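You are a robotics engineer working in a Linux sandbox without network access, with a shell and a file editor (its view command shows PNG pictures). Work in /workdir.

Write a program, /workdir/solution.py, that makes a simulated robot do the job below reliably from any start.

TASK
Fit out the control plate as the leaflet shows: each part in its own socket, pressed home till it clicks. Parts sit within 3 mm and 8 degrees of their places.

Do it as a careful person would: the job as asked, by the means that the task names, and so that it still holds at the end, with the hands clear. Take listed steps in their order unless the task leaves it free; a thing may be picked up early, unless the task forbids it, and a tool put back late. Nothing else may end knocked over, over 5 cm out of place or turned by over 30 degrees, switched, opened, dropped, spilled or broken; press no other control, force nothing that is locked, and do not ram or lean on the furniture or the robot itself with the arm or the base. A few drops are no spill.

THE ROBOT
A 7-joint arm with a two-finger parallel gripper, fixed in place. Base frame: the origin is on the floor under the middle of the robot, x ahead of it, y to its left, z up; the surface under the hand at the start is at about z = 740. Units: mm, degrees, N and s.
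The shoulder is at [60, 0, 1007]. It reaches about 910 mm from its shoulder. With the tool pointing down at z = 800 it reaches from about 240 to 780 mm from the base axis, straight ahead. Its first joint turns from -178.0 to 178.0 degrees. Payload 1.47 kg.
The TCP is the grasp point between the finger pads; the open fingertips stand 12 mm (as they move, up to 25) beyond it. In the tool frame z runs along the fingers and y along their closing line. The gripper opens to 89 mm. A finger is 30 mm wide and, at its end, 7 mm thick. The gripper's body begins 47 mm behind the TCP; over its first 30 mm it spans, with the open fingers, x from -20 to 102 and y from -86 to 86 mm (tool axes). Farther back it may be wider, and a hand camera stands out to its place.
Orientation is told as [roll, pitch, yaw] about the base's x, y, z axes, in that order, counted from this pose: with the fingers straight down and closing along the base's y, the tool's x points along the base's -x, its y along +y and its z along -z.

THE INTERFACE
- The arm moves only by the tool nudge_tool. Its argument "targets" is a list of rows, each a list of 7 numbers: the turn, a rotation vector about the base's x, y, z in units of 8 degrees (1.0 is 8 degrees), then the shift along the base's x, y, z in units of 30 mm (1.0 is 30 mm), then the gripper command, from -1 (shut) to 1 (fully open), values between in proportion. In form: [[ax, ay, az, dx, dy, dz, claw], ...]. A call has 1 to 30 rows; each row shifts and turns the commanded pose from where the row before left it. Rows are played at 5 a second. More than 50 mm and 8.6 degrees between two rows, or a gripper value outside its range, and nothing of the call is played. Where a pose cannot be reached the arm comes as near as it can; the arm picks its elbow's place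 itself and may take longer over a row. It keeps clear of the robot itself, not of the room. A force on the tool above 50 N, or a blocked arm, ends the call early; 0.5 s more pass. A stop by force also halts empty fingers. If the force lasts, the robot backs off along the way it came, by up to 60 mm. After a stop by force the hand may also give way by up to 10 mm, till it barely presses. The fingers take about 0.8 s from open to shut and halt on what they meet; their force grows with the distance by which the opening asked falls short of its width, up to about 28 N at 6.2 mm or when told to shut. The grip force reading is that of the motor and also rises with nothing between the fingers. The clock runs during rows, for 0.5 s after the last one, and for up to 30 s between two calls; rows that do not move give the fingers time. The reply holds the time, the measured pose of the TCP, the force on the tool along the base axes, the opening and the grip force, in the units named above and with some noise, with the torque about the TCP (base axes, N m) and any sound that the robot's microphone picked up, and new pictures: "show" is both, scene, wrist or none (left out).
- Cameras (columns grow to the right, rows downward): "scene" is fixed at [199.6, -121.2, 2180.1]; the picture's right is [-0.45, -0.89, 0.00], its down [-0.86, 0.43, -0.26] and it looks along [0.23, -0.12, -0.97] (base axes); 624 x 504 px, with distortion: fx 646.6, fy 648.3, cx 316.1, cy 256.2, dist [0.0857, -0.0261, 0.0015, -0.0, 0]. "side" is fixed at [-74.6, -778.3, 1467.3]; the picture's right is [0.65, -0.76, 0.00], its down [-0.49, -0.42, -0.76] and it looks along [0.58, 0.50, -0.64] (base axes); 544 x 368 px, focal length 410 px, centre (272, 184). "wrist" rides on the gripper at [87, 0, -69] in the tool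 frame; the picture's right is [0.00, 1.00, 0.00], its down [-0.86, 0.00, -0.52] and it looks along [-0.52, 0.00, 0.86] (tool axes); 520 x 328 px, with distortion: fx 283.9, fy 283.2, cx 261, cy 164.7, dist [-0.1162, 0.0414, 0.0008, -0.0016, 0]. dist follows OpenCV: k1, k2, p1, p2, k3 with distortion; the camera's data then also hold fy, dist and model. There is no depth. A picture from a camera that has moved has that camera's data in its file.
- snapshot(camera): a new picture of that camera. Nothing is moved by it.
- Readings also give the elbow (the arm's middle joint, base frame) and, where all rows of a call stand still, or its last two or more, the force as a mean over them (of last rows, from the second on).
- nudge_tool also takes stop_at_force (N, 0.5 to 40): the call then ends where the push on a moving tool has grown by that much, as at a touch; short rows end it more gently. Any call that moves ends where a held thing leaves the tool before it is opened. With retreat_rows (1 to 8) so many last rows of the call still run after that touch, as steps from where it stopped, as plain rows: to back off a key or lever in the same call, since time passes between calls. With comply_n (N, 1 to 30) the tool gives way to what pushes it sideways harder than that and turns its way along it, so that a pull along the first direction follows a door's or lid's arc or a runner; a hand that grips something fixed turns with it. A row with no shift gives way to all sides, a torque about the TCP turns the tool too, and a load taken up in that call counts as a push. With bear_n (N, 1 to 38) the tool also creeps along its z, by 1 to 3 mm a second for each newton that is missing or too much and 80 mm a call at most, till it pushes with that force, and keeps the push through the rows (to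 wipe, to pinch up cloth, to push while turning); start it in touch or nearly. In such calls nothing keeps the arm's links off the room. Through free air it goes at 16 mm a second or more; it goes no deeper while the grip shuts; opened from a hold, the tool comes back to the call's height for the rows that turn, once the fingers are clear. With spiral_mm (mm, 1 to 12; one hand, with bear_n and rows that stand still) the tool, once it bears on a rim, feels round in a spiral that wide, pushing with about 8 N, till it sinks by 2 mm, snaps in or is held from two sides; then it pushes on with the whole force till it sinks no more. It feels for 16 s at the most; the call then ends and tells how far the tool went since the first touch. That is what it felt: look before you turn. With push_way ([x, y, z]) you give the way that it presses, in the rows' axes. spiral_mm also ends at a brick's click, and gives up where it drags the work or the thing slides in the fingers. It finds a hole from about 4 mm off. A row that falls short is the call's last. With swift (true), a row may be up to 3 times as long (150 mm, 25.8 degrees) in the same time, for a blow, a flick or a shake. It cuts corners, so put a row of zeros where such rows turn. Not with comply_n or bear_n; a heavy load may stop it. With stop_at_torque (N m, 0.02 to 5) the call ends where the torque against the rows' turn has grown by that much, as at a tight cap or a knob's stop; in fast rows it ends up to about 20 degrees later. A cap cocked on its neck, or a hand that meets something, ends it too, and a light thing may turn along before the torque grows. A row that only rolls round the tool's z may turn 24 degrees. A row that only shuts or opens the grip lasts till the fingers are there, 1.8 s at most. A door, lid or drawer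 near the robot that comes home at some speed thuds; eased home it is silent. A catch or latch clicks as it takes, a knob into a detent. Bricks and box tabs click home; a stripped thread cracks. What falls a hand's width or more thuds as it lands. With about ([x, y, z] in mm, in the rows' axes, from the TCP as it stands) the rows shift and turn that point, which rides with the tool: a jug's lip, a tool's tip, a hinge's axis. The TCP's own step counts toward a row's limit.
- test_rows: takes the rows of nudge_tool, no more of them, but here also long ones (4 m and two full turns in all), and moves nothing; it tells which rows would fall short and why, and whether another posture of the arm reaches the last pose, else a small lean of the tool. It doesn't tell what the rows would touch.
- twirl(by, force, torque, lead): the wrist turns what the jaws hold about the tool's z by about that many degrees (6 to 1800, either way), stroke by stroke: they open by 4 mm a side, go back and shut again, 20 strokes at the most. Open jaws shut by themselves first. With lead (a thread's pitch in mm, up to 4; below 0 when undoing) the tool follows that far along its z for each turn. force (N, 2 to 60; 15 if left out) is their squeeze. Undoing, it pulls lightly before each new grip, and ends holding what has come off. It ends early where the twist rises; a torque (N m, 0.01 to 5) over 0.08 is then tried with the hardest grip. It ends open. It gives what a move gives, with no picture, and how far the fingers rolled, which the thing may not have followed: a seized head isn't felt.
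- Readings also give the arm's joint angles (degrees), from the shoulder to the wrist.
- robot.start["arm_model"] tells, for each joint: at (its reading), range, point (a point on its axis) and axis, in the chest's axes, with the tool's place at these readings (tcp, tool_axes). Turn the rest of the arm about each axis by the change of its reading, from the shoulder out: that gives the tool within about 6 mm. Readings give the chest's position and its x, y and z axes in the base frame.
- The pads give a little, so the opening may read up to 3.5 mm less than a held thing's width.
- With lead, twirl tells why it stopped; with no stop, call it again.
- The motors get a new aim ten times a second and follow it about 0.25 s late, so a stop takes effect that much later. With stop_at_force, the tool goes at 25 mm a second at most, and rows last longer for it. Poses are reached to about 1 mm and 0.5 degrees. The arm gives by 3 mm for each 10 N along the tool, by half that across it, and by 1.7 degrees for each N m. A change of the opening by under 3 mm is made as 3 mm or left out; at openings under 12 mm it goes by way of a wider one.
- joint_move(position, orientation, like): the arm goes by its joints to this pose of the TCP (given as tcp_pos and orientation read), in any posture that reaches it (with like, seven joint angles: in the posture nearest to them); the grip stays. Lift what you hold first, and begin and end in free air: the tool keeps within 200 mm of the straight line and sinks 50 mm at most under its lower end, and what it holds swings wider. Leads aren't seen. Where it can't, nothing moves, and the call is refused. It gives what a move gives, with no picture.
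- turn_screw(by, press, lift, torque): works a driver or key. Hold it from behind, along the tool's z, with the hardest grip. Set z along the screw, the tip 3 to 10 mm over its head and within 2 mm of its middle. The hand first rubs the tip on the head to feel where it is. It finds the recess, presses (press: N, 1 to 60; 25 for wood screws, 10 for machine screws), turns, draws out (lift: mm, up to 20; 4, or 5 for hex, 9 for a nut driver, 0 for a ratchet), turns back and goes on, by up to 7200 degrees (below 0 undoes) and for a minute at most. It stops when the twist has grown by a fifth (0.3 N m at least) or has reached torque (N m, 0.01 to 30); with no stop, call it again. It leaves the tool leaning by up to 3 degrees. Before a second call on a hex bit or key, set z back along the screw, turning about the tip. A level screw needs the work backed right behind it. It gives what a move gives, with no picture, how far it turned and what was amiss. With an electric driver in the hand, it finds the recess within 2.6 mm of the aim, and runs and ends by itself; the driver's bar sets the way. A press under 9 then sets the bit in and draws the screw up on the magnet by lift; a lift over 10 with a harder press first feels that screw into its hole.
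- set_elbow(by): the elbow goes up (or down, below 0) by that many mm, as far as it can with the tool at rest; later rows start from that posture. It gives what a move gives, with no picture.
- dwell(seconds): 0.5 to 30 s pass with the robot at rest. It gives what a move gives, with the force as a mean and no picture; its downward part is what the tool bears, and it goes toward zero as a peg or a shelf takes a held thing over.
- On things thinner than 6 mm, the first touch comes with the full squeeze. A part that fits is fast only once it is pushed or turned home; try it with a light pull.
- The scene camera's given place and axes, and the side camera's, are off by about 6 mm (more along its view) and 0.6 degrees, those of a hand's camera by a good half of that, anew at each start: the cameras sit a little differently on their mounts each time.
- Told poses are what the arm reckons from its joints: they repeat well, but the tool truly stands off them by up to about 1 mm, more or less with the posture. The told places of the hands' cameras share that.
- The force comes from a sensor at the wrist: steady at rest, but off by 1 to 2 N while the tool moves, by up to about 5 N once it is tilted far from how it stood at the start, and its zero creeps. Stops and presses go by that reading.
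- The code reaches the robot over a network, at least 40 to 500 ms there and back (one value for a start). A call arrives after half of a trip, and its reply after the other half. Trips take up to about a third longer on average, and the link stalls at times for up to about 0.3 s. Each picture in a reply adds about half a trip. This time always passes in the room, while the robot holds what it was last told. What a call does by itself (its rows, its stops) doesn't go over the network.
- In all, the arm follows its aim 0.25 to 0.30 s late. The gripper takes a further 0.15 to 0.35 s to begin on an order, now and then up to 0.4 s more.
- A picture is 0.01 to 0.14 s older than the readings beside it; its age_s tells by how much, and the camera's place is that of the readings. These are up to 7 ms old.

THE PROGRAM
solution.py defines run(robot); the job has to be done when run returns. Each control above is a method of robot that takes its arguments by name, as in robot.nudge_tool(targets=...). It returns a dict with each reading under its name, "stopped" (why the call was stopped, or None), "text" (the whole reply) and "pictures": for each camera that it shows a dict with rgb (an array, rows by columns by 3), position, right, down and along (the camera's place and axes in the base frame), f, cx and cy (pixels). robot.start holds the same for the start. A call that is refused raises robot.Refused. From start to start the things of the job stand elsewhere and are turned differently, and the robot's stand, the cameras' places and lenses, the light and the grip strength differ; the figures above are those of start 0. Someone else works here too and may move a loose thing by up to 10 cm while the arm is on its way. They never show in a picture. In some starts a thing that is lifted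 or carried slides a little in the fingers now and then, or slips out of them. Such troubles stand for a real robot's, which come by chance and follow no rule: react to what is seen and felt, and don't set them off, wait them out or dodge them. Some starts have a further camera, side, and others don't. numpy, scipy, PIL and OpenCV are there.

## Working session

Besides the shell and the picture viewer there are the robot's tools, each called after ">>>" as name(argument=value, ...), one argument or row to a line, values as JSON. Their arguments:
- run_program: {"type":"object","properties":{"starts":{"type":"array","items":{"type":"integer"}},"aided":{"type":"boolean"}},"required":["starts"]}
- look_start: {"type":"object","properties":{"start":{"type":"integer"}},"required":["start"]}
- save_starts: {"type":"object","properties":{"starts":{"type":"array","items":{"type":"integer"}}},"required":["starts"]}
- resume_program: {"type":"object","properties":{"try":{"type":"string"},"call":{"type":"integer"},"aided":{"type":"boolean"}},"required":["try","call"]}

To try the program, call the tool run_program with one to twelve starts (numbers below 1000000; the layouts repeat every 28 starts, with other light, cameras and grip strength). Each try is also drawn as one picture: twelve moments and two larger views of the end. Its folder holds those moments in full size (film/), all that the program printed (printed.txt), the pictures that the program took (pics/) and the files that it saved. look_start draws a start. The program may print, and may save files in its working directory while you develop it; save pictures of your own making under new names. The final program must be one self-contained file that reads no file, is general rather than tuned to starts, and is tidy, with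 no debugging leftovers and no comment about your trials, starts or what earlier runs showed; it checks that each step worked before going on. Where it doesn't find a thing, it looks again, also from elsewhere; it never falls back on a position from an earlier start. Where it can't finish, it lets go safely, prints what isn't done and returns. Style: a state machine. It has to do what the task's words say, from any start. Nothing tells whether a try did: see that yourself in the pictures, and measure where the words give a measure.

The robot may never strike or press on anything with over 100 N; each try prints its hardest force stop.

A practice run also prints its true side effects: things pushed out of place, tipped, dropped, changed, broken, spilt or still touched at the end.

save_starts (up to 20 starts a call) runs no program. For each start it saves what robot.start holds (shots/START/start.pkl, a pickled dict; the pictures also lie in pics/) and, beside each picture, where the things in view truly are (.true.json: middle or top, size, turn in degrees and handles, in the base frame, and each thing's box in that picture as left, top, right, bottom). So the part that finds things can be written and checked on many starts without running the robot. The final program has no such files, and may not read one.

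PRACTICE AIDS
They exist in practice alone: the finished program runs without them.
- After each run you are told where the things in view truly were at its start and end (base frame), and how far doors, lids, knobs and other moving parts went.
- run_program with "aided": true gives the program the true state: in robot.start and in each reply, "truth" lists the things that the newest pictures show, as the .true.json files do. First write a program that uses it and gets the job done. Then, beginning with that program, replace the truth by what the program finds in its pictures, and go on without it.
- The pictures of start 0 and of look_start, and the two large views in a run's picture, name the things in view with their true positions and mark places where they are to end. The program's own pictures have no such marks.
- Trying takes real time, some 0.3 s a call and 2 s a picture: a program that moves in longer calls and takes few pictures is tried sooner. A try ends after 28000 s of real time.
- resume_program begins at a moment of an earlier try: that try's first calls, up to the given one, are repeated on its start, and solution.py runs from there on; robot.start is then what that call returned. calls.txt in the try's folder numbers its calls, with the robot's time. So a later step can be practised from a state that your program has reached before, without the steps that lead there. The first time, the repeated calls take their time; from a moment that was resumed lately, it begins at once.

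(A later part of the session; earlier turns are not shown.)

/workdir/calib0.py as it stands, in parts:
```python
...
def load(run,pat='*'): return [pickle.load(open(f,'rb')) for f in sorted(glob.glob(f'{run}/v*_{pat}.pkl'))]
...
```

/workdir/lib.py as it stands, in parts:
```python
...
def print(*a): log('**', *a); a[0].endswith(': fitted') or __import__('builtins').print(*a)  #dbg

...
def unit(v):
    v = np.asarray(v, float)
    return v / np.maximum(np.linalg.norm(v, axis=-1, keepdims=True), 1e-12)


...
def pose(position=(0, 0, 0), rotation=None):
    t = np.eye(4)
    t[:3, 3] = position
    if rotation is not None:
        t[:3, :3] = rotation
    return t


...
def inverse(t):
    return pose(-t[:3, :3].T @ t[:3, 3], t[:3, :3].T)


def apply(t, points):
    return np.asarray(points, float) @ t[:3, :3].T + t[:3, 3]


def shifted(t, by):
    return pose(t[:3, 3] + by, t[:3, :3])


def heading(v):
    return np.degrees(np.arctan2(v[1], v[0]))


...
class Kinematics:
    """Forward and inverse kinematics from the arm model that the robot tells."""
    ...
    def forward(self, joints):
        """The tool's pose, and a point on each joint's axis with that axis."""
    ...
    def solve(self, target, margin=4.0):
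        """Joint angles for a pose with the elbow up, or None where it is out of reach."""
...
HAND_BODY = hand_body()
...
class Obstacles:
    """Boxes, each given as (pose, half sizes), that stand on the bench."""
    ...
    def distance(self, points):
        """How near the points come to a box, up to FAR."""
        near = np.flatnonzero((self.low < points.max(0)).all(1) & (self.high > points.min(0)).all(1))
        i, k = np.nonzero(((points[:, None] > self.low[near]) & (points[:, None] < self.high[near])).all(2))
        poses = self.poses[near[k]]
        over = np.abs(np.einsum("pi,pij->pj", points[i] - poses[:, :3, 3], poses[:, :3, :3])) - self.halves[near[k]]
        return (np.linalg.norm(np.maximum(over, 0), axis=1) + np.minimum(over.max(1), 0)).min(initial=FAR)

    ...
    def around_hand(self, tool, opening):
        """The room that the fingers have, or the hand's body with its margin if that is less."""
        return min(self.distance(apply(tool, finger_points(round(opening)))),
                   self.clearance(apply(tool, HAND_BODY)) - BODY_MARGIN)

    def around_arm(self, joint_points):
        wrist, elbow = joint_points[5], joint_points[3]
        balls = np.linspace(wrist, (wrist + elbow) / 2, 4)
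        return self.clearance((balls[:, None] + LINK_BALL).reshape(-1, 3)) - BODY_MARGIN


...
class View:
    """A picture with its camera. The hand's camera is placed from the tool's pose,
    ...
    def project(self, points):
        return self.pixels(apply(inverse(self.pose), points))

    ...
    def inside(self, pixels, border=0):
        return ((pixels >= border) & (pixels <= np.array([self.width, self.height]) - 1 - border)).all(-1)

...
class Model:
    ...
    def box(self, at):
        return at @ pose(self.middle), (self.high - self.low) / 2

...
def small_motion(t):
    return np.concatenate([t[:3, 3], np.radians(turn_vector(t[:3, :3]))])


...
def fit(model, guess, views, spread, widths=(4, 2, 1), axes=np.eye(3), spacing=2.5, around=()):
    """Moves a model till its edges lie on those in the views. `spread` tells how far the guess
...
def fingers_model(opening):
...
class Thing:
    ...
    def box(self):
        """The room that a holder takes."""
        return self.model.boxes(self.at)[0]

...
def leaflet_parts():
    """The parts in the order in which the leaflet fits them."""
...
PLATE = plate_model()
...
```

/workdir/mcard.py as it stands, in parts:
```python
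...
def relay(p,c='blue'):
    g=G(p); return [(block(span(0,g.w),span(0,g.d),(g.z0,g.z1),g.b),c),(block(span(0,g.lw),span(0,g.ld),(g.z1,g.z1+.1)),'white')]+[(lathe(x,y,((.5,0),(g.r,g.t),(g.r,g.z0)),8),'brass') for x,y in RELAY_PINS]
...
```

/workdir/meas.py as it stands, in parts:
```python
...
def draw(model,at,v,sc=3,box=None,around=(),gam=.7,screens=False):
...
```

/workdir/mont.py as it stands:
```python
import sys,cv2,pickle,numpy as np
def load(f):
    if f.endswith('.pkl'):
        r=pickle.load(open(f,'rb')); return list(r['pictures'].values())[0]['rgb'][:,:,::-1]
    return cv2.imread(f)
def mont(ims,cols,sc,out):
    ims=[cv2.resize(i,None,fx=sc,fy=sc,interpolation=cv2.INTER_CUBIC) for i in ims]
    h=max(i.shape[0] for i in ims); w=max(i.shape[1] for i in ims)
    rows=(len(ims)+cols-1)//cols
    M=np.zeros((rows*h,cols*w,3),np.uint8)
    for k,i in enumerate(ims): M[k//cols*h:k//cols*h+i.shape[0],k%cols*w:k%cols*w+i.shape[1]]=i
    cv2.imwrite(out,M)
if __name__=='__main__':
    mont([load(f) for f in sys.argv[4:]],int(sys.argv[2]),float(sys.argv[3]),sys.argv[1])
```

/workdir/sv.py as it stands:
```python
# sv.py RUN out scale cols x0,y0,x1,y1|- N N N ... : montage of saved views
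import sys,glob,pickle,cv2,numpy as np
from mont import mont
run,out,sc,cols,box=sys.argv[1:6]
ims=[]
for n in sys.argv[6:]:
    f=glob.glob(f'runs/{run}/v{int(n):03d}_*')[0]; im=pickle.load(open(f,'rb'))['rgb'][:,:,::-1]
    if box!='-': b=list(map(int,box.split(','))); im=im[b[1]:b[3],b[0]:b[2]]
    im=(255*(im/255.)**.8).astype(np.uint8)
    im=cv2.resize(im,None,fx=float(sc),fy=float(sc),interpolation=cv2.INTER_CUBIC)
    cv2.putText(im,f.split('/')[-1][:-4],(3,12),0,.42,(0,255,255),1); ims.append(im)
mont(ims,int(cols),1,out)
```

View /tmp/m.png

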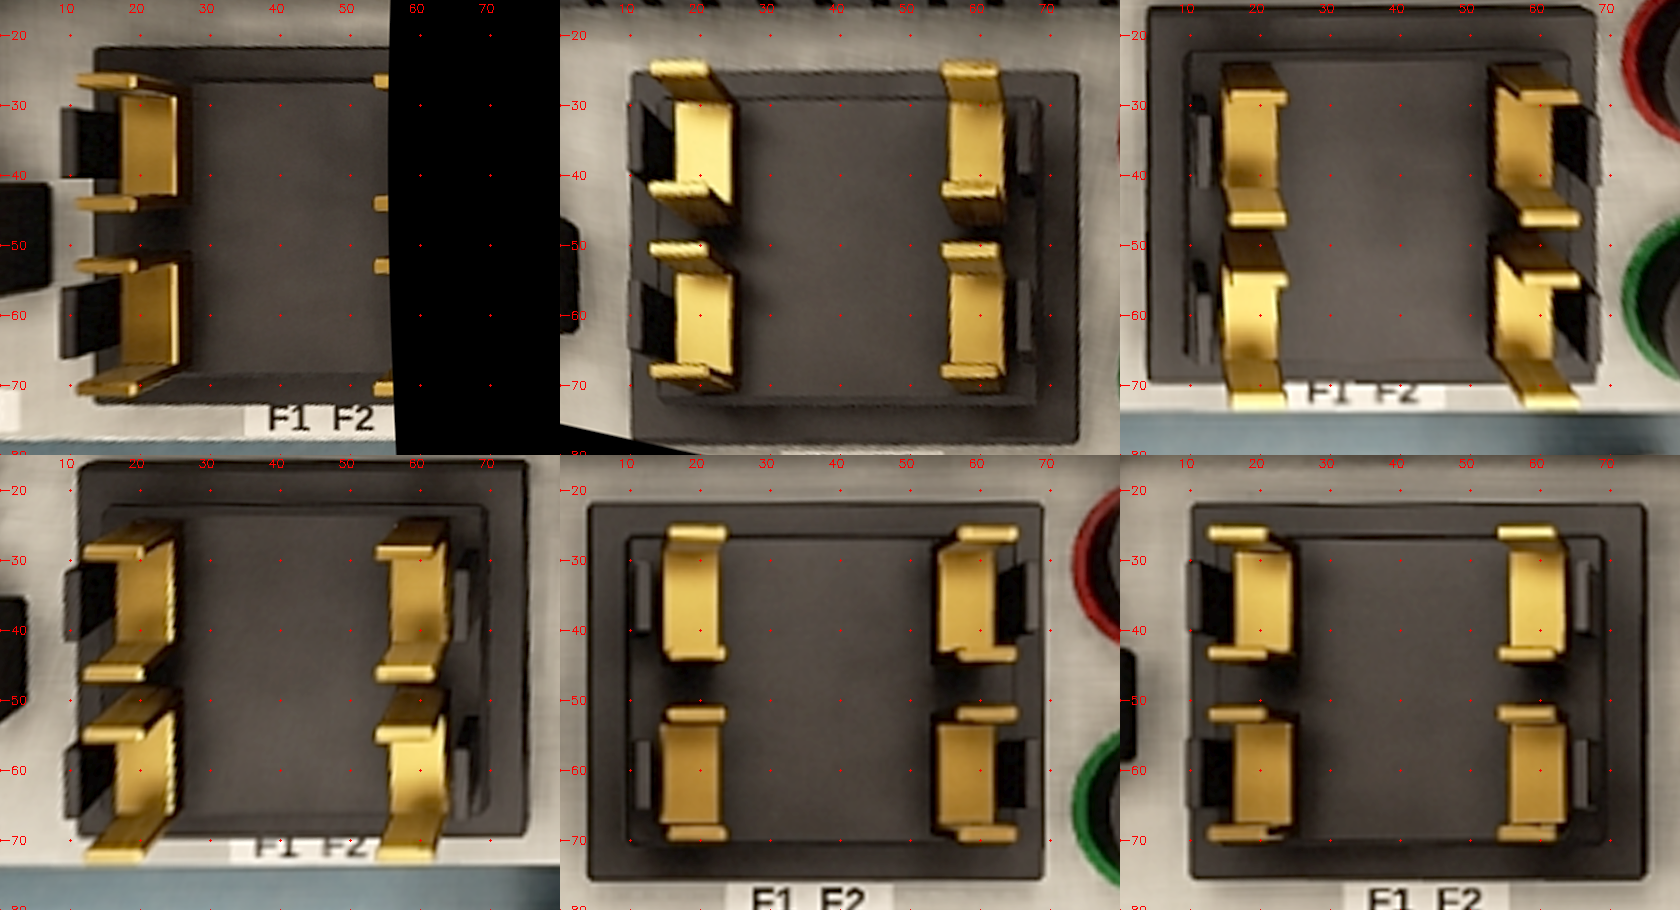

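```bash
cd /workdir && cut -c1-140 runs/012_start5/log.txt | grep -v -E "^[0-9]+ (PLAN|APPROACH|GRASP|CARRY|CHOOSE|INSERT|CHECK|SET_DOWN)|grip |ready|snap" | head -190
```

```text
0 SURVEY 
   plate [539.84 209.2 732.43] -91.29 0.67
   stock control box:0.68 flame card:0.00
27 CALIBRATE 
   calib 6 [ 0.69 3.16 -3.22 -0.31 0.06 -0.04] [535.96 206.16 740.65] -91.46 0.77
   stock flame card:0.00
69 FIND control box
   found [0.72 1.89 0.13] 3.57 up [ 0. -0. 1.] 0.79 0.76 rival -0.54
   move [334. 293. 741.] 0 76.0 56.0 64.0 fit
   found [ 0.44 -0.12 0.44] 0.35 up [ 0. -0. 1.] 0.84 0.64 rival -0.61
   held [-0.07 0.25 0.11 0.23 0.21 -0.05] 0.76 0.69
   plate [ 0.02 -0.14 0.31] 0.08 0.68 1641
   pushed [ 0.29 -0.1 0.75] [-0.1 -0.2 0.5] 1
   seen [0.34 0.2 0.76] 0.21 0.7 0.88 True
** control box: fitted
125 FIND flame card
   found [0.23 0.06 0. ] 0.24 up [-0. -0. 1.] 0.72 0.51 rival -0.1
   move [477. 514. 746.] 0 32.0 12.0 24.0 fit
   found [-0.03 -0.16 0.13] 179.95 up [ 0. -0. 1.] 0.62 0.48 rival -0.45
** flame card: has moved
145 FIND flame card
   found [ 0.08 -0.02 -0.08] 0.08 up [-0. -0. 1.] 0.71 0.51 rival -0.08
   move [477. 514. 746.] 0 32.0 12.0 24.0 fit
   found [ 0.14 0.04 -0.02] 0.15 up [-0. 0. 1.] 0.61 0.48 rival 0.01
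   held [ 0.26 0.17 -0.69 0.31 -0.53 0.3 ] 0.63 0.34
   plate [0.1 0.08 0.46] 0.06 0.7 1903
   pushed [ 1.17 -0.34 7.53] [-0.4 -0.1 2.6] 0
** flame card: stayed on the rim of its socket
   held [-0.2 -0. 0.1 -0.09 0.1 -0.05] 0.7 0.36
   plate [ 0.08 -0.01 0.52] 0.04 0.7 1920
   spiral [1.95 0.96 3.57] [-7.2 -1.5 8.1] None
   pushed [1.95 0.96 3.57] [-7.2 -1.5 8.1] 0
   again [1.95 0.76 0.77] [-12.5 -3.7 19.7] 1
   seen [ 0.71 -0.04 0.84] 0.81 0.73 0.45 True
** flame card: fitted
251 FIND orange relay
   found [-1.78 5.06 0.03] 179.19 up [ 1. 0. -0.] 0.65 0.92 rival -0.05
   move [ 369. -105. 752.] 60 48.0 28.0 48.0 (-30, array([ 600., -125.]))
   found [ 0.49 -0.05 0.08] 0.26 up [ 1. 0. -0.] 0.7 0.83 rival -0.04
   held [-0.08 0.19 0.74 0.17 -1.37 -0.11] 0.72 0.12
   set [-0.08 -0.27 0.27] [ 0.5 -0.1 0.5]
   move [ 600. -125. 741.] 0 42.0 22.0 30.0 fit
   found [-0.08 0.33 0.07] 0.28 up [-0. -0. 1.] 0.83 0.75 rival -0.02
   held [ 0.35 0.32 6.11 0.73 -3.01 -0.31] 0.81 0.4
   plate [0.08 0.05 0.43] 0.08 0.65 1429
** orange relay: slid in the fingers
   held [-0.04 0.19 0.19 0.11 0.11 0.02] 0.76 0.48
   plate [ 0.38 -0.15 0.38] 0.07 0.65 1441
   pushed [ 0.28 -0.12 0.23] [-0.4 -0.7 1.2] 1
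   seen [ 0.13 -0.12 1.4 ] 0.7 0.83 0.76 True
** orange relay: fitted
358 FIND blue relay
   found [0.66 0.15 0.1 ] 3.5 up [ 1. -0. 0.] 0.72 0.9 rival -0.04
   move [ 462. -100. 752.] -30 48.0 28.0 48.0 (60, array([ 450., -155.]))
   found [1.01 0.13 0.07] 0.2 up [ 1. -0. -0.] 0.76 0.81 rival -0.01
   swing by rows
   held [ 0.03 0.16 -0.3 -0.01 0.66 -0.11] 0.81 0.68
   set [0.43 0.63 0.15] [-0.4 -0.8 -0.6]
   move [ 450. -155. 741.] 0 48.0 28.0 40.0 fit
   found [0.77 0.45 0.25] 0.23 up [ 0. -0. 1.] 0.73 0.85 rival -0.0
   ~ 449.3 None the held thing left the tool; the commanded pose is now the [521.1 -54.3 814.9]
449 LOST blue relay
   lost after 4.9 height 29.1 from [ 70.28 100.94] on plate [260.09 -8.38 28.98]
** blue relay: slipped out of the fingers
453 FIND blue relay
   found [-0.13 0.24 0.02] 0.52 up [-0. 1. -0.] 0.72 0.88 rival -0.0
   move [ 431. -142. 755.] -30 42.0 22.0 42.0 (60, array([ 450., -155.]))
   found [56.62 71.3 -0.19] 1.55 up [-0. 1. -0.] 0.8 0.88 rival -0.0
** blue relay: has moved
476 FIND blue relay
   found [ 0.05 0.26 -0.26] 179.98 up [ 0. -1. -0.] 0.7 0.85 rival -0.01
   move [488. -70. 754.] 60 42.0 22.0 42.0 (-30, array([ 570., -125.]))
   found [0.56 0.02 0.05] 0.08 up [ 0. -1. 0.] 0.68 0.9 rival 0.01
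   held [-0.14 0.2 0.69 0.08 -2.2 0.11] 0.59 0.2
   set [ 0.22 -0.28 -0.17] [0.2 0.2 0.4]
   move [ 570. -125. 741.] 0 48.0 28.0 40.0 fit
   found [ 1.09 -0.65 0.07] 0.36 up [ 0. -0. 1.] 0.73 0.86 rival -0.01
   held [ 0.3 0.06 -0.15 0.28 0.31 -0.22] 0.69 0.52
   plate [ 0.5 -0.07 0.38] 0.25 0.67 1718
   pushed [0.24 0.77 0.51] [0.1 0.1 0.9] 1
   seen [-0.2 0.36 0.41] 0.24 0.7 0.85 True
** blue relay: fitted
588 FIND yellow relay
   found [-0.1 -0.43 -0.05] 5.09 up [1. 0. 0.] 0.61 0.97 rival -0.07
   move [ 544. -220. 752.] -30 48.0 28.0 48.0 (60, array([ 555., -125.]))
   found [ 0.47 0.11 -0.13] 0.85 up [1. 0. 0.] 0.68 0.88 rival 0.01
   held [ 0.15 0.27 -0.19 -0.01 0.2 -0.09] 0.82 0.65
   set [ 0.04 -0.21 -0.07] [-0.6 -0.4 -1.1]
   move [ 555. -125. 741.] 0 48.0 28.0 40.0 fit
   found [0.53 0.12 0.26] 0.13 up [ 0. -0. 1.] 0.77 0.85 rival 0.0
   ~ 660.5 None stopped in row 2: the held thing left the tool; the commande [ 555.7 -124.7 810.8]
660 LOST yellow relay
   lost after 3.3 height 25.12 from [-0.26 -0.16] on plate [330.63 27.64 24.93]
** yellow relay: slipped out of the fingers
664 FIND yellow relay
   found [-0.03 -0.01 -0.16] 0.39 up [ 0. -0. 1.] 0.78 0.84 rival -0.0
   move [ 554. -125. 741.] 0 48.0 28.0 40.0 fit
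   found [0.13 0.04 0.28] 0.7 up [ 0. -0. 1.] 0.78 0.85 rival -0.0
   ~ 701.6 None the held thing left the tool; the commanded pose is now the [581.2 24.7 814.4]
701 LOST yellow relay
   lost after 5.1 height 28.84 from [ 26.52 149.68] on plate [180.14 49.56 28.88]
** yellow relay: slipped out of the fingers
706 FIND yellow relay
   found [-0.16 0.18 -0.22] 0.14 up [-0. -1. 0.] 0.74 0.92 rival -0.02
   move [554. -48. 755.] -30 42.0 22.0 42.0 (60, array([ 555., -125.]))
   found [ 0.4 -0.18 0.13] 0.27 up [ 0. -1. -0.] 0.84 0.81 rival -1.64
   swing by rows
   held [ 2.57 0.25 5. -0.02 2.42 0.14] 0.8 0.66
** yellow relay: slid in the fingers
   held [-0.17 -0.08 0.3 -0.02 0.1 -0.08] 0.82 0.66
   set [-0.29 -0.5 -0.11] [-0.3 -0.8 -0.6]
   move [ 555. -125. 741.] 0 48.0 28.0 40.0 fit
   found [-0.73 -0.54 0.41] 0.2 up [ 0. -0. 1.] 0.8 0.85 rival 0.02
   held [ 0.08 0.43 6.66 0.23 2.56 -0.03] 0.66 0.5
   plate [0.16 0.17 0.43] 0.1 0.59 1025
** yellow relay: slid in the fingers
   held [-0.46 -0.04 0.42 0.06 0.17 -0.02] 0.65 0.49
   plate [0.11 0.54 0.32] 0.13 0.59 1020
   pushed [ 0.38 -0.59 -0.03] [-0.4 -0.6 0.6] 1
   seen [-0.24 -0.9 1.21] 0.55 0.78 0.82 True
** yellow relay: fitted
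827 FIND green plug
   found [ 1.07 -0.37 -0.04] 0.47 up [ 0. 1. -0.] 0.62 0.95 rival -0.02
   move [664. 293. 749.] 0 64.0 51.0 71.0 (0, array([350., 300.]))
   found [ 0.77 -0.06 0.16] 0.33 up [ 0. 1. -0.] 0.74 0.83 rival -0.04
   held [-0.39 0.33 0.96 0.13 -0.49 0.05] 0.63 0.83
   set [-0.24 0.08 -0.65] [ 0. -0.1 0.1]
   move [350. 300. 749.] -30 71.0 51.0 71.0 (60, array([360., 310.]))
   found [0.39 1. 0.05] 0.34 up [ 0. 1. -0.] 0.73 0.75 rival -0.0
   swing by rows
   held [-0.28 0.36 5.68 0.01 6.68 0.25] 0.7 0.79
** green plug: slid in the fingers
   held [ 0.05 0.01 -0.08 -0.04 0.25 0.19] 0.67 0.7
   set [-0.26 0.53 -0.52] [-0.2 -0.7 -0.4]
   move [360. 310. 741.] 0 36.0 16.0 28.0 fit
   found [-10.27 7.62 -5.94] 169.69 up [0. 1. 0.] 0.55 0.87 rival 0.06
** green plug: has moved
936 FIND green plug
   found [-0.28 -0.3 0.02] 0.22 up [0. 1. 0.] 0.65 0.9 rival 0.02
   move [363. 316. 749.] -30 71.0 51.0 71.0 (60, array([360., 310.]))
   found [ 0.38 0.33 -0.18] 0.09 up [0. 1. 0.] 0.55 0.83 rival 0.06
   swing by rows
   held [-0.47 0.33 0.3 0.01 -0.01 0.05] 0.64 0.58
   set [ 0.31 -0.49 0. ] [-0.2 -0.6 -1.1]
   move [360. 310. 741.] 0 36.0 16.0 28.0 fit
   found [-0.07 -0.41 -0.03] 0.12 up [-0. 0. 1.] 0.62 0.84 rival 0.06
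   ~ 1022.6 None stopped in row 2: the held thing left the tool; the commande [498.6 314. 808.5]
1022 LOST green plug
   lost after 9.1 height 29.39 from [139.89 4.93] on plate [-107.36 -38.99 29.57]
** green plug: slipped out of the fingers
1026 FIND green plug
   found [-8.49 1.68 0.18] 0.1 up [0. 0. 1.] 0.25 0.0 rival -0.25
** green plug: not where it was
1034 SEARCH green plug
   found [-154.43 104.9 11.5 ] 112.87 up [ 1. -0. 0.] 0.33 0.22 rival -0.05
   found [-3.72 2.43 0.11] 0.52 up [-0. -0. 1.] 0.43 0.0 rival -0.25
1047 SEARCH green plug
1047 SURVEY green plug
   plate [844.59 128.15 739.11] 86.47 0.3
** the plate is not found
1079 SURVEY green plug
   plate [844.91 115.08 733.71] -93.5 0.31
** the plate is not found
** not done: green plug, brown plug, white plug, fuse 1, fuse 2, fuse cover, red lens, green lens, timer knob
```

```bash
cd /workdir && cat > tfit.py <<'EOF'
# tfit.py RUN N... : heights of fitted parts in saved views
from meas import *
for n in sys.argv[2:]:
    f=glob.glob(f'runs/{sys.argv[1]}/v{int(n):03d}_*')[0]; p=pickle.load(open(f,'rb'))
    v=View(p,p['tool'],p['mount'],p['colour']); v.screens=[(fingers_model(p['opening']),p['tool'])]
    parts=leaflet_parts(); st={s[0]:s for s in p['state']}
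    pl=fit(PLATE,p['plate'],[v],(1.5,1.5,.6,.1,.1,.3),(3,1.5,1),spacing=3).pose
    out=[]
    for q in parts:
        if st[q.name][3]:
            r=max((fit(q.model,shifted(pl@q.seat,Z*h),[v],(.3,.3,3,1,1,1),(3,1.5,1),around=[(PLATE,pl)]+[(o.model,pl@o.seat) for o in parts if o is not q and st[o.name][3]]) for h in (0,3)),key=lambda r:r.support)
            if r.points>40: out.append(f'{q.name}:{(r.pose-pl@q.seat)[2,3]:.1f}({r.support:.2f})')
    print(n,*out)
EOF
timeout 200 python3 tfit.py 012_start2 42 47 48 56 67 88 91 92 99 100 104 108 109; tail -3 runs/012_start2/calls.txt | cut -c1-300; sed -n 200,203p runs/012_start2/calls.txt | cut -c1-300
```

```text
42 control box:-0.5(0.68) flame card:-0.1(0.59) orange relay:0.2(0.66)
47 flame card:-0.9(0.59) orange relay:-0.9(0.75) blue relay:-1.9(0.38)
48 flame card:-0.2(0.60) orange relay:0.3(0.78) blue relay:-4.0(0.40)
56 control box:0.7(0.66)
67 control box:0.6(0.80) flame card:-0.1(0.57) green plug:-0.7(0.58)
88 control box:0.5(0.81) flame card:0.0(0.66) orange relay:0.5(0.83) green plug:0.1(0.62) brown plug:-0.1(0.49)
91 flame card:0.1(0.62) orange relay:0.3(0.80) blue relay:1.1(0.23) yellow relay:-0.0(0.81) white plug:-0.4(0.52)
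92 control box:0.7(0.57) flame card:0.1(0.59) orange relay:0.7(0.82) blue relay:3.0(0.33) yellow relay:0.7(0.83) green plug:-0.7(0.71) brown plug:0.0(0.65) white plug:-0.0(0.64)
99 control box:0.4(0.82) flame card:0.1(0.64) orange relay:0.6(0.83) blue relay:2.7(0.38) yellow relay:-0.3(0.80) green plug:0.7(0.59) brown plug:-0.0(0.44) white plug:-0.1(0.64) fuse 1:0.2(0.68)
100 control box:0.5(0.80) flame card:0.1(0.66) orange relay:0.5(0.84) blue relay:2.7(0.36) yellow relay:-0.3(0.80) green plug:1.5(0.56) brown plug:0.0(0.44) white plug:-0.3(0.67) fuse 1:0.2(0.70)
104 control box:0.3(0.67) flame card:0.1(0.64) orange relay:0.5(0.85) blue relay:2.7(0.39) yellow relay:0.4(0.83) green plug:-0.1(0.61) brown plug:0.3(0.55) white plug:-0.0(0.51) fuse 1:-0.4(0.16) fuse 2:-2.4(0.17)
108 control box:0.7(0.79) flame card:0.0(0.61) orange relay:0.6(0.76) blue relay:3.6(0.72) yellow relay:0.8(0.80) green plug:-0.2(0.64) brown plug:-0.3(0.48) white plug:0.1(0.74) fuse 1:-1.9(0.16) fuse 2:-3.4(0.18)
109 control box:0.8(0.73) flame card:0.6(0.61) orange relay:1.7(0.77) blue relay:7.7(0.59) yellow relay:-0.8(0.78) green plug:0.2(0.65) brown plug:0.6(0.59) white plug:1.6(0.70) fuse 1:-1.7(0.17) fuse 2:0.5(0.18)
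773 1374.1 s nudge_tool
774 1377.3 s joint_move
775 1378.3 s nudge_tool
200 360.8 s nudge_tool
201 362.7 s nudge_tool
202 364.2 s nudge_tool
203 365.3 s nudge_tool
```

```bash
cd /workdir && python3 sv.py 012_start2 /tmp/m.png 1.5 2 - 42 47 48 109
```

```text
(no output)
```

View /tmp/m.png

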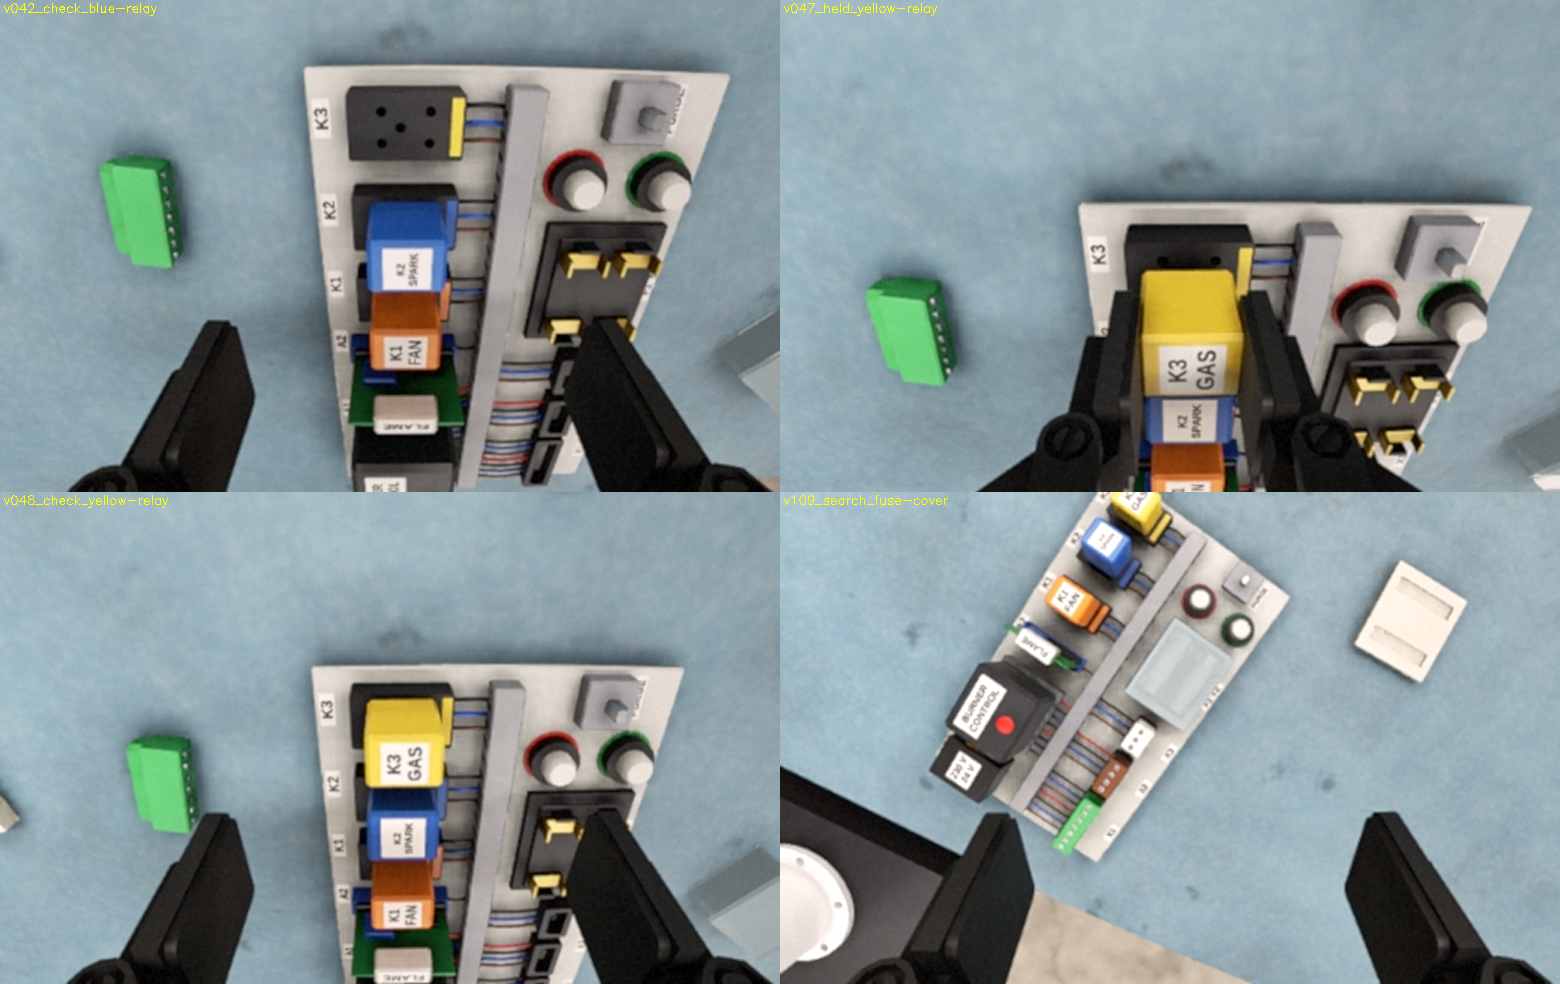

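```bash
cd /workdir && cat > /tmp/t.py <<'EOF'
from meas import *
ims=[]
for n in (42,46,47,48,91,92,108,109):
    f=glob.glob(f'runs/012_start2/v{int(n):03d}_*')[0]; p=pickle.load(open(f,'rb'))
    v=View(p,p['tool'],p['mount'],p['colour']); v.screens=[(fingers_model(p['opening']),p['tool'])]
    parts=leaflet_parts(); q=parts[3]
    pl=fit(PLATE,p['plate'],[v],(1.5,1.5,.6,.1,.1,.3),(3,1.5,1),spacing=3).pose
    c=v.project(apply(pl@q.seat,q.model.middle)).astype(int); print(n,c)
    if not v.inside(c,0): continue
    r=max((fit(q.model,shifted(pl@q.seat,Z*h),[v],(3,3,3,8,8,4),(5,3,1.5,1),around=[(PLATE,pl)]) for h in (0,3)),key=lambda r:r.support)
    print(n,small_motion(inverse(pl@q.seat)@r.pose)*[1,1,1,57.3,57.3,57.3],r.support)
    ims.append(draw(q.model,pl@q.seat,v,4,np.r_[np.maximum(c-50,0),c+50]))
mont(ims,4,1,'/tmp/m.png')
EOF
PYTHONPATH=. timeout 100 python3 /tmp/t.py; ls runs/012_start2/film
```

```text
00_0s.png
01_49s.png
02_100s.png
03_158s.png
04_256s.png
05_392s.png
06_599s.png
07_737s.png
08_910s.png
09_1120s.png
10_1330s.png
11_1378s.pngTraceback (most recent call last):
  File "/tmp/t.py", line 1, in <module>
    from meas import *
  File "/workdir/meas.py", line 1, in <module>
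    from calib0 import *
  File "/workdir/calib0.py", line 1, in <module>
    from lib import *
  File "/workdir/lib.py", line 6, in <module>
    import cv2
ModuleNotFoundError: No module named 'cv2'
```

View /tmp/m.png

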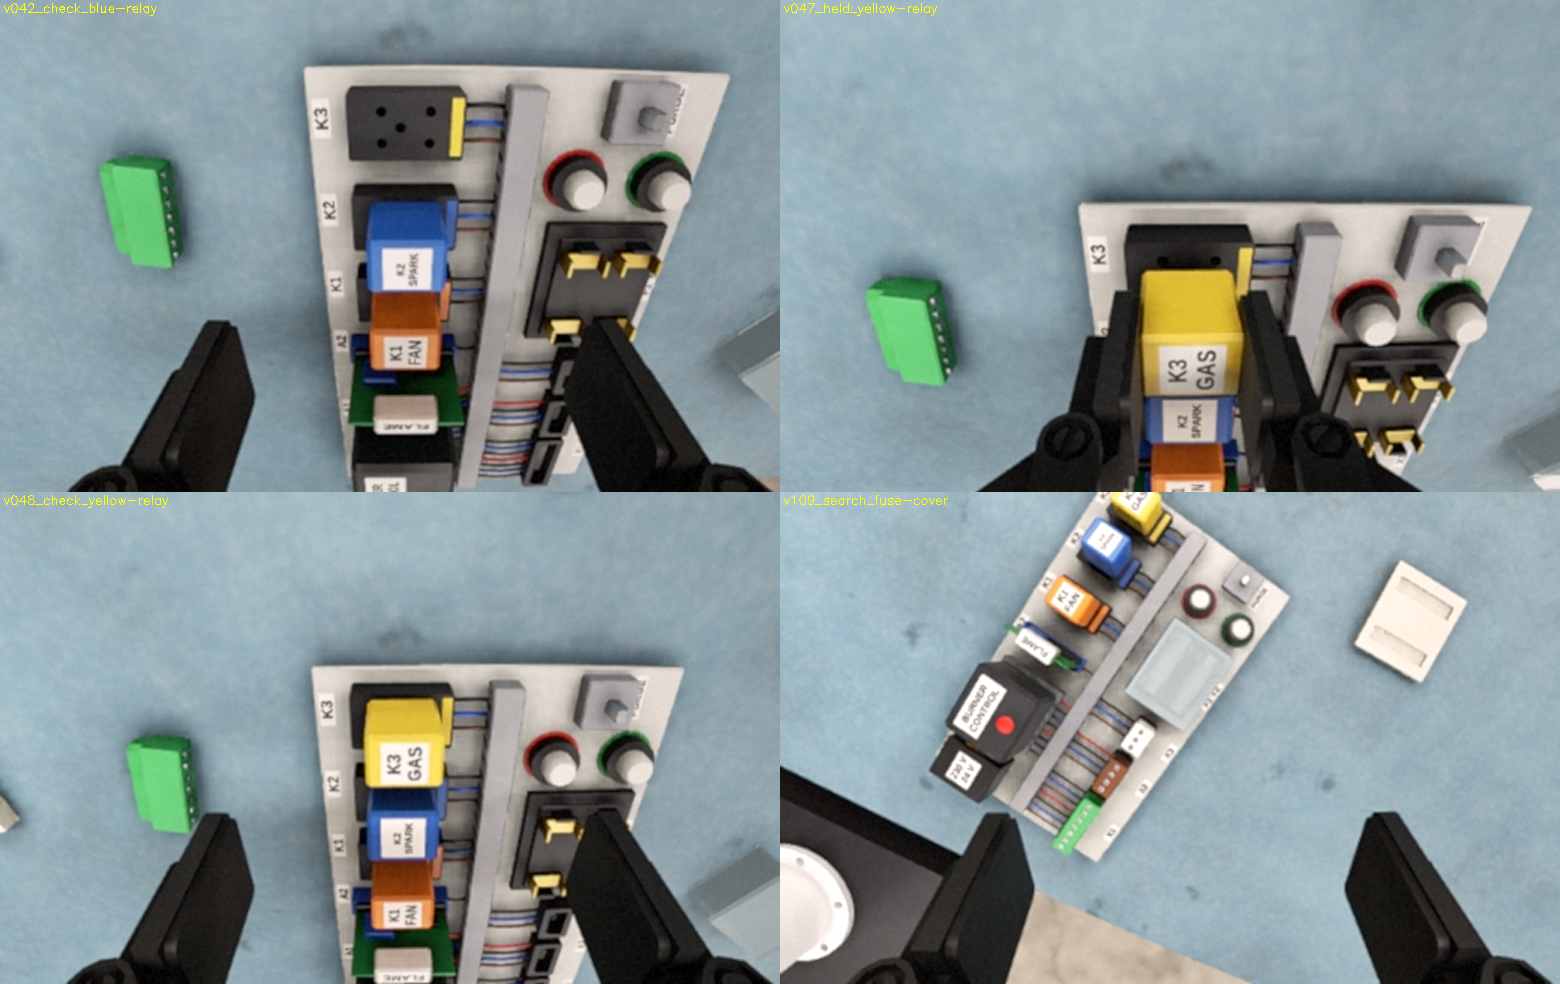

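```bash
cd /workdir && cp /tmp/t.py t.py && timeout 100 python3 t.py
```

```text
42 [269 160]
42 [ 0.4   0.11  0.39  0.18  0.17 -0.13] 0.7777279143155282
46 [-50  11]
47 [271 257]
47 [-3.49 -2.07  2.34 -3.62 15.26  0.88] 0.5747469927707709
48 [267 217]
48 [ 1.27  0.37  3.18 -0.09 10.37 -0.6 ] 0.622886461684334
91 [ 65 134]
91 [ -3.76   2.46 -10.49 -12.92   2.19   7.74] 0.2985352542002347
92 [110 102]
92 [ 0.08 -0.37  3.64 -0.26 10.26  0.06] 0.7867092120561261
108 [144 128]
108 [-0.07 -0.87  5.4   0.44  9.11 -0.28] 0.7743077811469052
109 [216  41]
109 [-0.49 -0.37  6.22  0.4   8.75  0.32] 0.689694104309374
```

```bash
cd /workdir && cat > t.py <<'EOF'
from meas import *
S=pickle.load(open('shots/2/start.pkl','rb')); K=Kinematics(S)
P={n:pickle.load(open(glob.glob(f'runs/012_start2/v{n:03d}_*')[0],'rb')) for n in range(42,48)}
parts=leaflet_parts(); q=parts[3]; q.at=P[47]['plate']@q.seat
O=Obstacles([q.box()],740); print(q.at[:3,3])
for n,p in P.items():
    t=p['tool']; print(n,t[:3,3],'facing',round(heading(t[:3,0])),'lean',round(heading([-t[2,2],t[2,0]])),p['q'],O.around_hand(t,p['opening']),O.around_arm(K.forward(p['q'])[1]),K.forward(p['q'])[1][5],K.solve(t))
def sweep(a,b,o):
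    r=[]
    for x in np.linspace(a,b,14):
        t,pts,_=K.forward(x); r.append((*t[:3,3],O.around_hand(t,o),O.around_arm(pts)))
    print(np.array(r).round())
t=P[45]['tool']
for h in (-12,0,23): 
    s=shifted(t,Z*h); pts=apply(s,HAND_BODY); d=[O.distance(x[None]) for x in pts]; print(h,min(d),HAND_BODY[np.argmin(d)])
sweep(K.solve(shifted(t,Z*23)),P[46]['q'],48)
EOF
timeout 100 python3 t.py; awk '$2>383 && $2<470' runs/012_start2/calls.txt | tr '\n' ';' | sed 's/nudge_tool/n/g'
```

```text
[ 487.5  -156.48  757.23]
42 [ 486.8 -156.5  851.7] facing -8 lean 0 [-19.1   6.7  -1.1 129.4   0.3  44.1 -11.9] 26.0 26.0 [ 416.18 -131.09 1098.73] [-20.13   6.7   -0.   129.39   0.08  44.13 -11.78]
43 [ 532.  -484.1  902.3] facing -46 lean 10 [-44.7  36.5  -1.3  79.2   1.   54.5  -0.6] 26.0 26.0 [ 450.92 -399.22 1132.58] [-45.71  36.53  -0.    79.17   0.02  54.4   -0.12]
44 [ 542.5 -490.4  821.9] facing 123 lean -30 [ -45.4   37.3   -0.7  101.1  -23.2   13.2 -147.5] 26.0 26.0 [ 410.62 -363.02 1003.51] [ -46.     37.3    -0.    100.95  -24.32   13.47 -146.8 ]
45 [ 630.3 -109.6  783.9] facing -47 lean 60 [ 12.6  50.1  -0.8 114.5  68.2 -52.4 -15.9] 26.0 26.0 [474.91  86.88 844.98] [ 11.92  50.09   0.   114.45  68.01 -52.82 -16.27]
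46 [ 644.1 -125.   835.2] facing 133 lean 0 [ -12.4   32.3    0.5   94.7   -1.    52.9 -144.2] 26.0 26.0 [ 569.52 -108.72 1082.3 ] [ -11.9    32.39   -0.     94.61   -0.63   52.99 -144.32]
47 [ 528.  -161.7  816.1] facing -9 lean 0 [-17.6  17.1  -1.5 122.2   0.5  40.6 -11. ] 14.891252674005269 26.0 [ 455.48 -136.29 1062.43] [-19.01  17.07  -0.   122.2   -0.1   40.52 -10.44]
-12 30.0 [ -37.  -50. -150.]
0 30.0 [ -37.  -50. -150.]
23 30.0 [ -37.  -50. -150.]
[[ 630. -110.  807.   26.   26.]
 [ 661.  -99.  800.   26.   26.]
 [ 687.  -86.  796.   26.   26.]
 [ 709.  -73.  794.   26.   26.]
 [ 725.  -61.  795.   26.   26.]
 [ 736.  -51.  796.   26.   26.]
 [ 741.  -43.  799.   26.   26.]
 [ 741.  -40.  802.   26.   26.]
 [ 735.  -41.  805.   26.   26.]
 [ 725.  -47.  808.   26.   26.]
 [ 710.  -59.  813.   26.   26.]
 [ 692.  -76.  818.   26.   26.]
 [ 669.  -99.  825.   26.   26.]
 [ 644. -126.  836.   26.   26.]]
214 383.3 s n;215 385.6 s n;216 387.6 s n;217 388.7 s n;218 391.5 s joint_move;219 393.4 s n;220 394.4 s n;221 399.0 s joint_move;222 400.0 s n;223 401.1 s n;224 403.4 s n;225 405.5 s n;226 407.1 s n;227 408.8 s n;228 410.4 s n;229 411.9 s n;230 413.9 s joint_move;231 420.7 s n;232 423.6 s n;233 425.0 s joint_move;234 426.4 s n;235 427.5 s n;236 429.6 s n;237 431.9 s n;238 433.0 s n;239 434.7 s n;240 436.6 s n;241 438.1 s n;242 439.6 s joint_move;243 443.6 s joint_move;244 445.2 s joint_move;245 446.2 s n;246 448.4 s n;247 449.5 s n;248 451.5 s n;249 453.6 s n;250 455.3 s n;251 456.5 s n;252 458.4 s n;253 459.9 s n;254 461.0 s n;255 464.5 s joint_move;256 465.6 s n;257 466.6 s n;258 468.3 s n;259 469.6 s n;
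```

```bash
cd /workdir && cat > crop2.py <<'EOF'
# crop2.py out cols half scale glob... : crops round the current part
from meas import *
out,cols,half,sc=sys.argv[1],int(sys.argv[2]),int(sys.argv[3]),float(sys.argv[4]); ims=[]; parts={q.name:q for q in leaflet_parts()}
for g in sys.argv[5:]:
  for f in sorted(glob.glob('runs/'+g)):
    p=pickle.load(open(f,'rb')); v=View(p,p['tool'],p['mount'],p['colour']); q=parts[p['part']]
    at=p['tool']@inverse(p['hand']) if p['hand'] is not None else next(s[1] for s in p['state'] if s[0]==p['part'])
    c=v.project(apply(at,q.model.middle)).astype(int)+half
    im=np.pad(v.rgb,((half,half),(half,half),(0,0)))[max(c[1]-half,0):c[1]+half,max(c[0]-half,0):c[0]+half,::-1]
    if not im.size: continue
    im=cv2.resize((255*(im/255.)**.8).astype(np.uint8),None,fx=sc,fy=sc,interpolation=cv2.INTER_CUBIC)
    e=unit(apply(inverse(at),v.pose[:3,3])-q.model.middle)
    cv2.putText(im,f.split('/')[1][4:]+' '+f.split('/')[-1][1:10],(2,11),0,.38,(0,255,255),1); cv2.putText(im,str(e.round(1)),(2,im.shape[0]-4),0,.38,(0,255,255),1); ims.append(im)
mont(ims,cols,1,out)
EOF
timeout 100 python3 crop2.py /tmp/m.png 7 48 2.4 '012_start5/v*green-plug.pkl' '012_start22/v*_[ah]*_[gb]*-plug.pkl' '012_start2/v05[45]*' '012_start2/v06[56]*' '012_start2/v08[67]*'
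```

```text
(no output)
```

View /tmp/m.png

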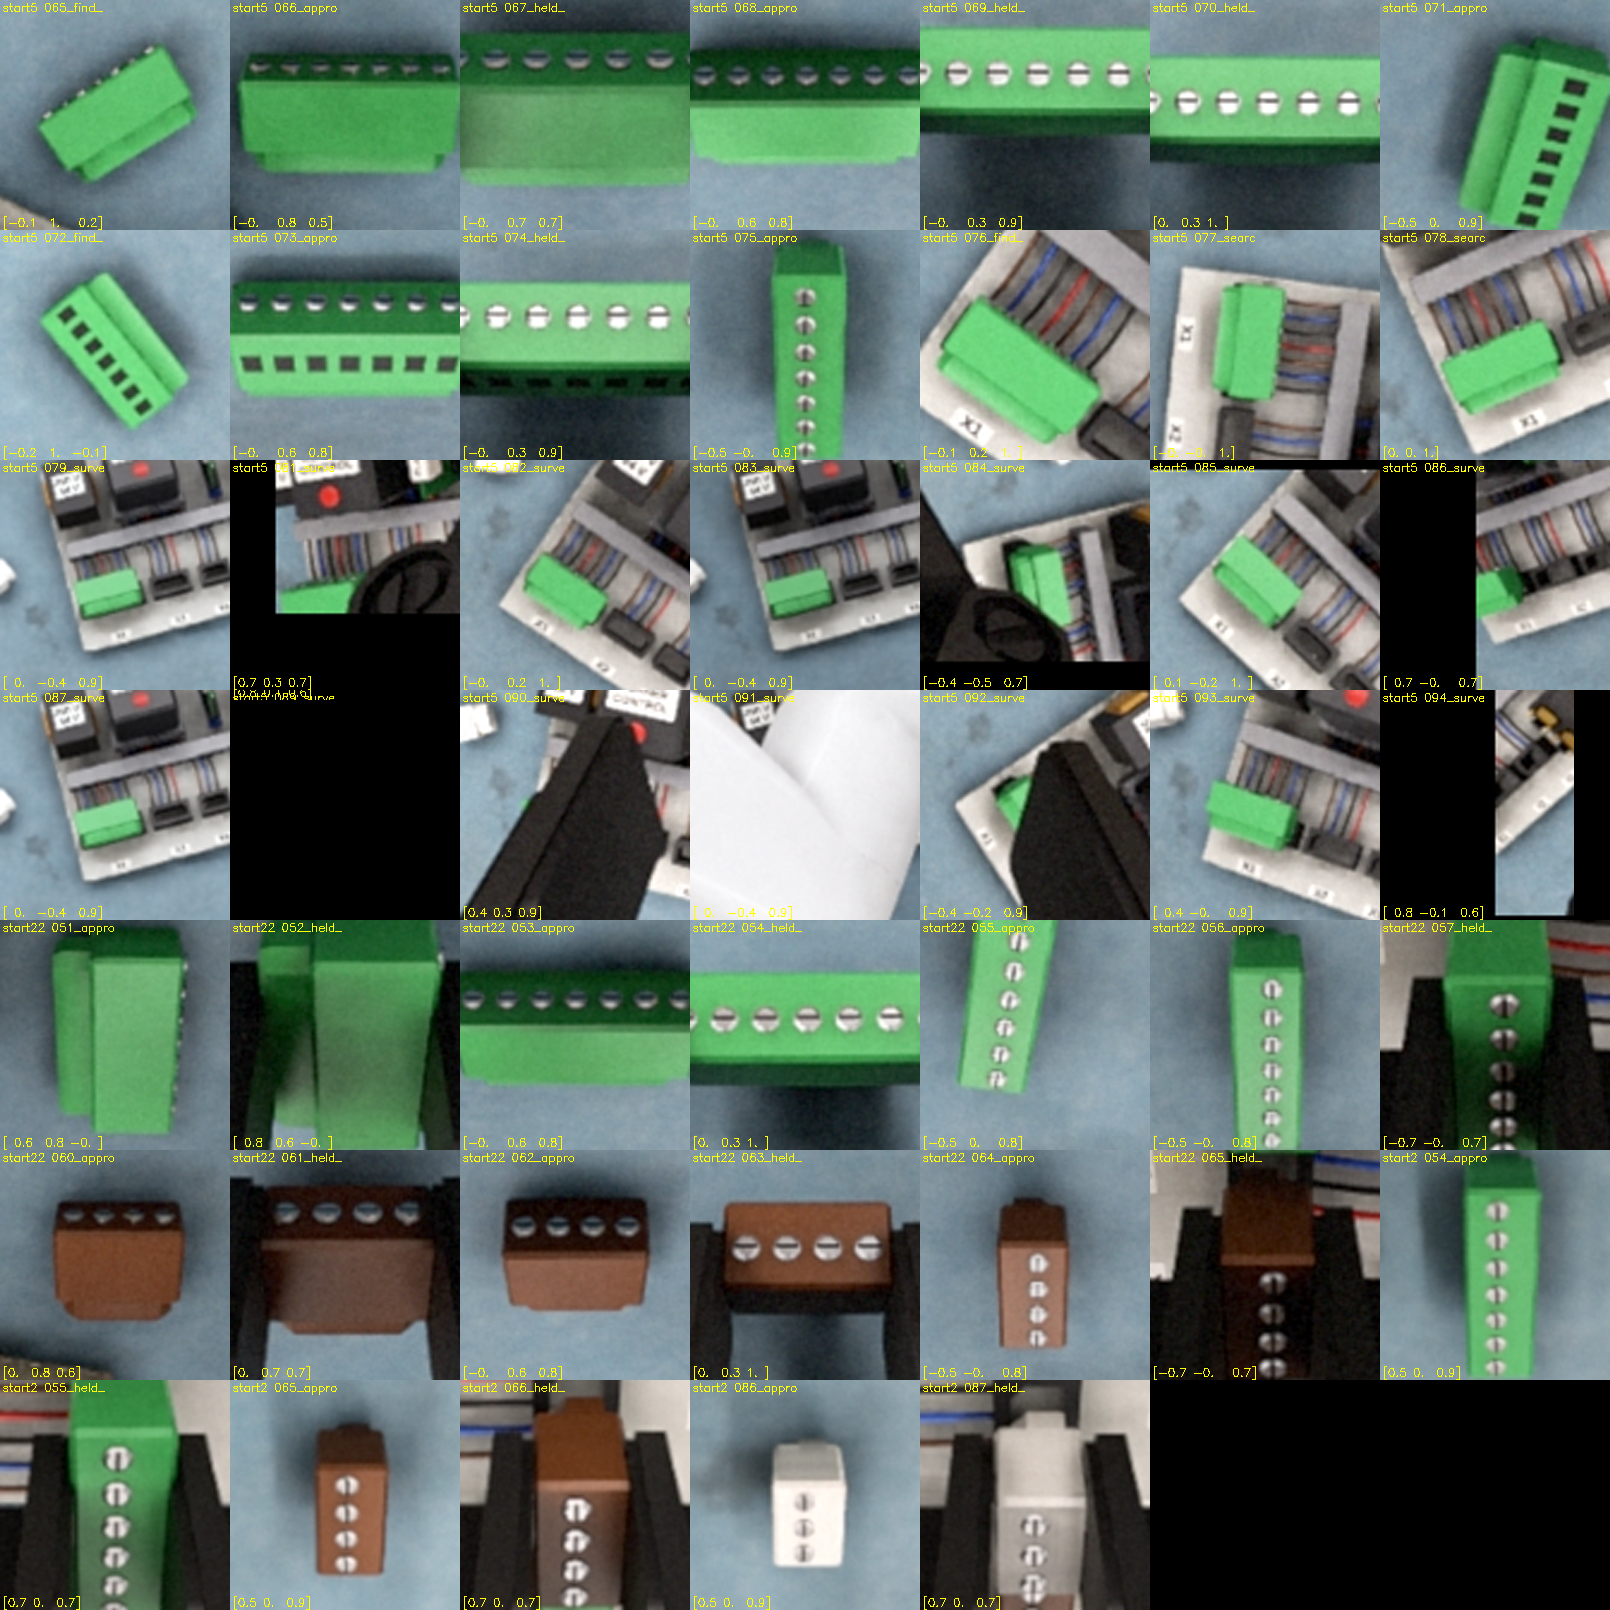

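```bash
cd /workdir && cat > t.py <<'EOF'
from meas import *
parts={q.name:q for q in leaflet_parts()}
def rect(f,origin,u,w,hu,hw,flip=False,sc=7):
    p=pickle.load(open(glob.glob('runs/'+f)[0],'rb')); v=View(p,p['tool'],p['mount'],p['colour']); q=parts[p['part']]
    v.screens=[(fingers_model(p['opening']),p['tool'])]
    at=p['tool']@inverse(p['hand']) if p['hand'] is not None else next(s[1] for s in p['state'] if s[0]==p['part'])
    at=fit(q.model,at,[v],(2,2,.5,1,1,3),(4,2,1,1)).pose
    a,b=np.meshgrid(np.arange(-hu,hu,1/sc),np.arange(hw,-hw,-1/sc))
    G=np.array(origin)+a[...,None]*u+b[...,None]*w
    im=cv2.remap(v.rgb,v.project(apply(at,G)).astype(np.float32),None,cv2.INTER_CUBIC)[:,:,::-1].copy()
    for x in range(-hu//2*2,hu,2):
        for y in range(-hw//2*2,hw,2): cv2.circle(im,(round((x+hu)*sc),round((hw-y)*sc)),1 if x and y else 2,(0,0,255),-1)
    return im
ims=[rect('012_start5/v073*',(0,8,18),X,Z,28,12),rect('012_start5/v072*',(0,8,18),X,Z,28,12),rect('012_start5/v075*',(0,0,28.5),X,Y,28,12),rect('012_start2/v054*',(0,0,28.5),X,Y,28,12),
rect('012_start2/v065*',(0,0,28.5),X,Y,28,12),rect('012_start2/v086*',(0,0,28.5),X,Y,28,12),rect('012_start22/v064*',(0,0,28.5),X,Y,28,12),rect('012_start2/v055*',(0,0,28.5),X,Y,28,12)]
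mont(ims,4,1,'/tmp/a.png')
ims=[]
for f in sorted(glob.glob('runs/012_start2/v*relay.pkl')+glob.glob('runs/012_start22/v*relay.pkl')):
    p=pickle.load(open(f,'rb')); at=p['tool']@inverse(p['hand']) if p['hand'] is not None else next(s[1] for s in p['state'] if s[0]==p['part'])
    if at[2,2]>.9 and p['tag'] in('approach','held') and p['tool'][2,2]<-.9: ims.append(rect(f[5:],(0,0,40),X,Y,10,10,sc=9))
mont(ims,9,1,'/tmp/b.png'); mont([cv2.imread('/tmp/a.png'),cv2.imread('/tmp/b.png')],1,1,'/tmp/m.png')
EOF
timeout 200 python3 t.py
```

```text
(no output)
```

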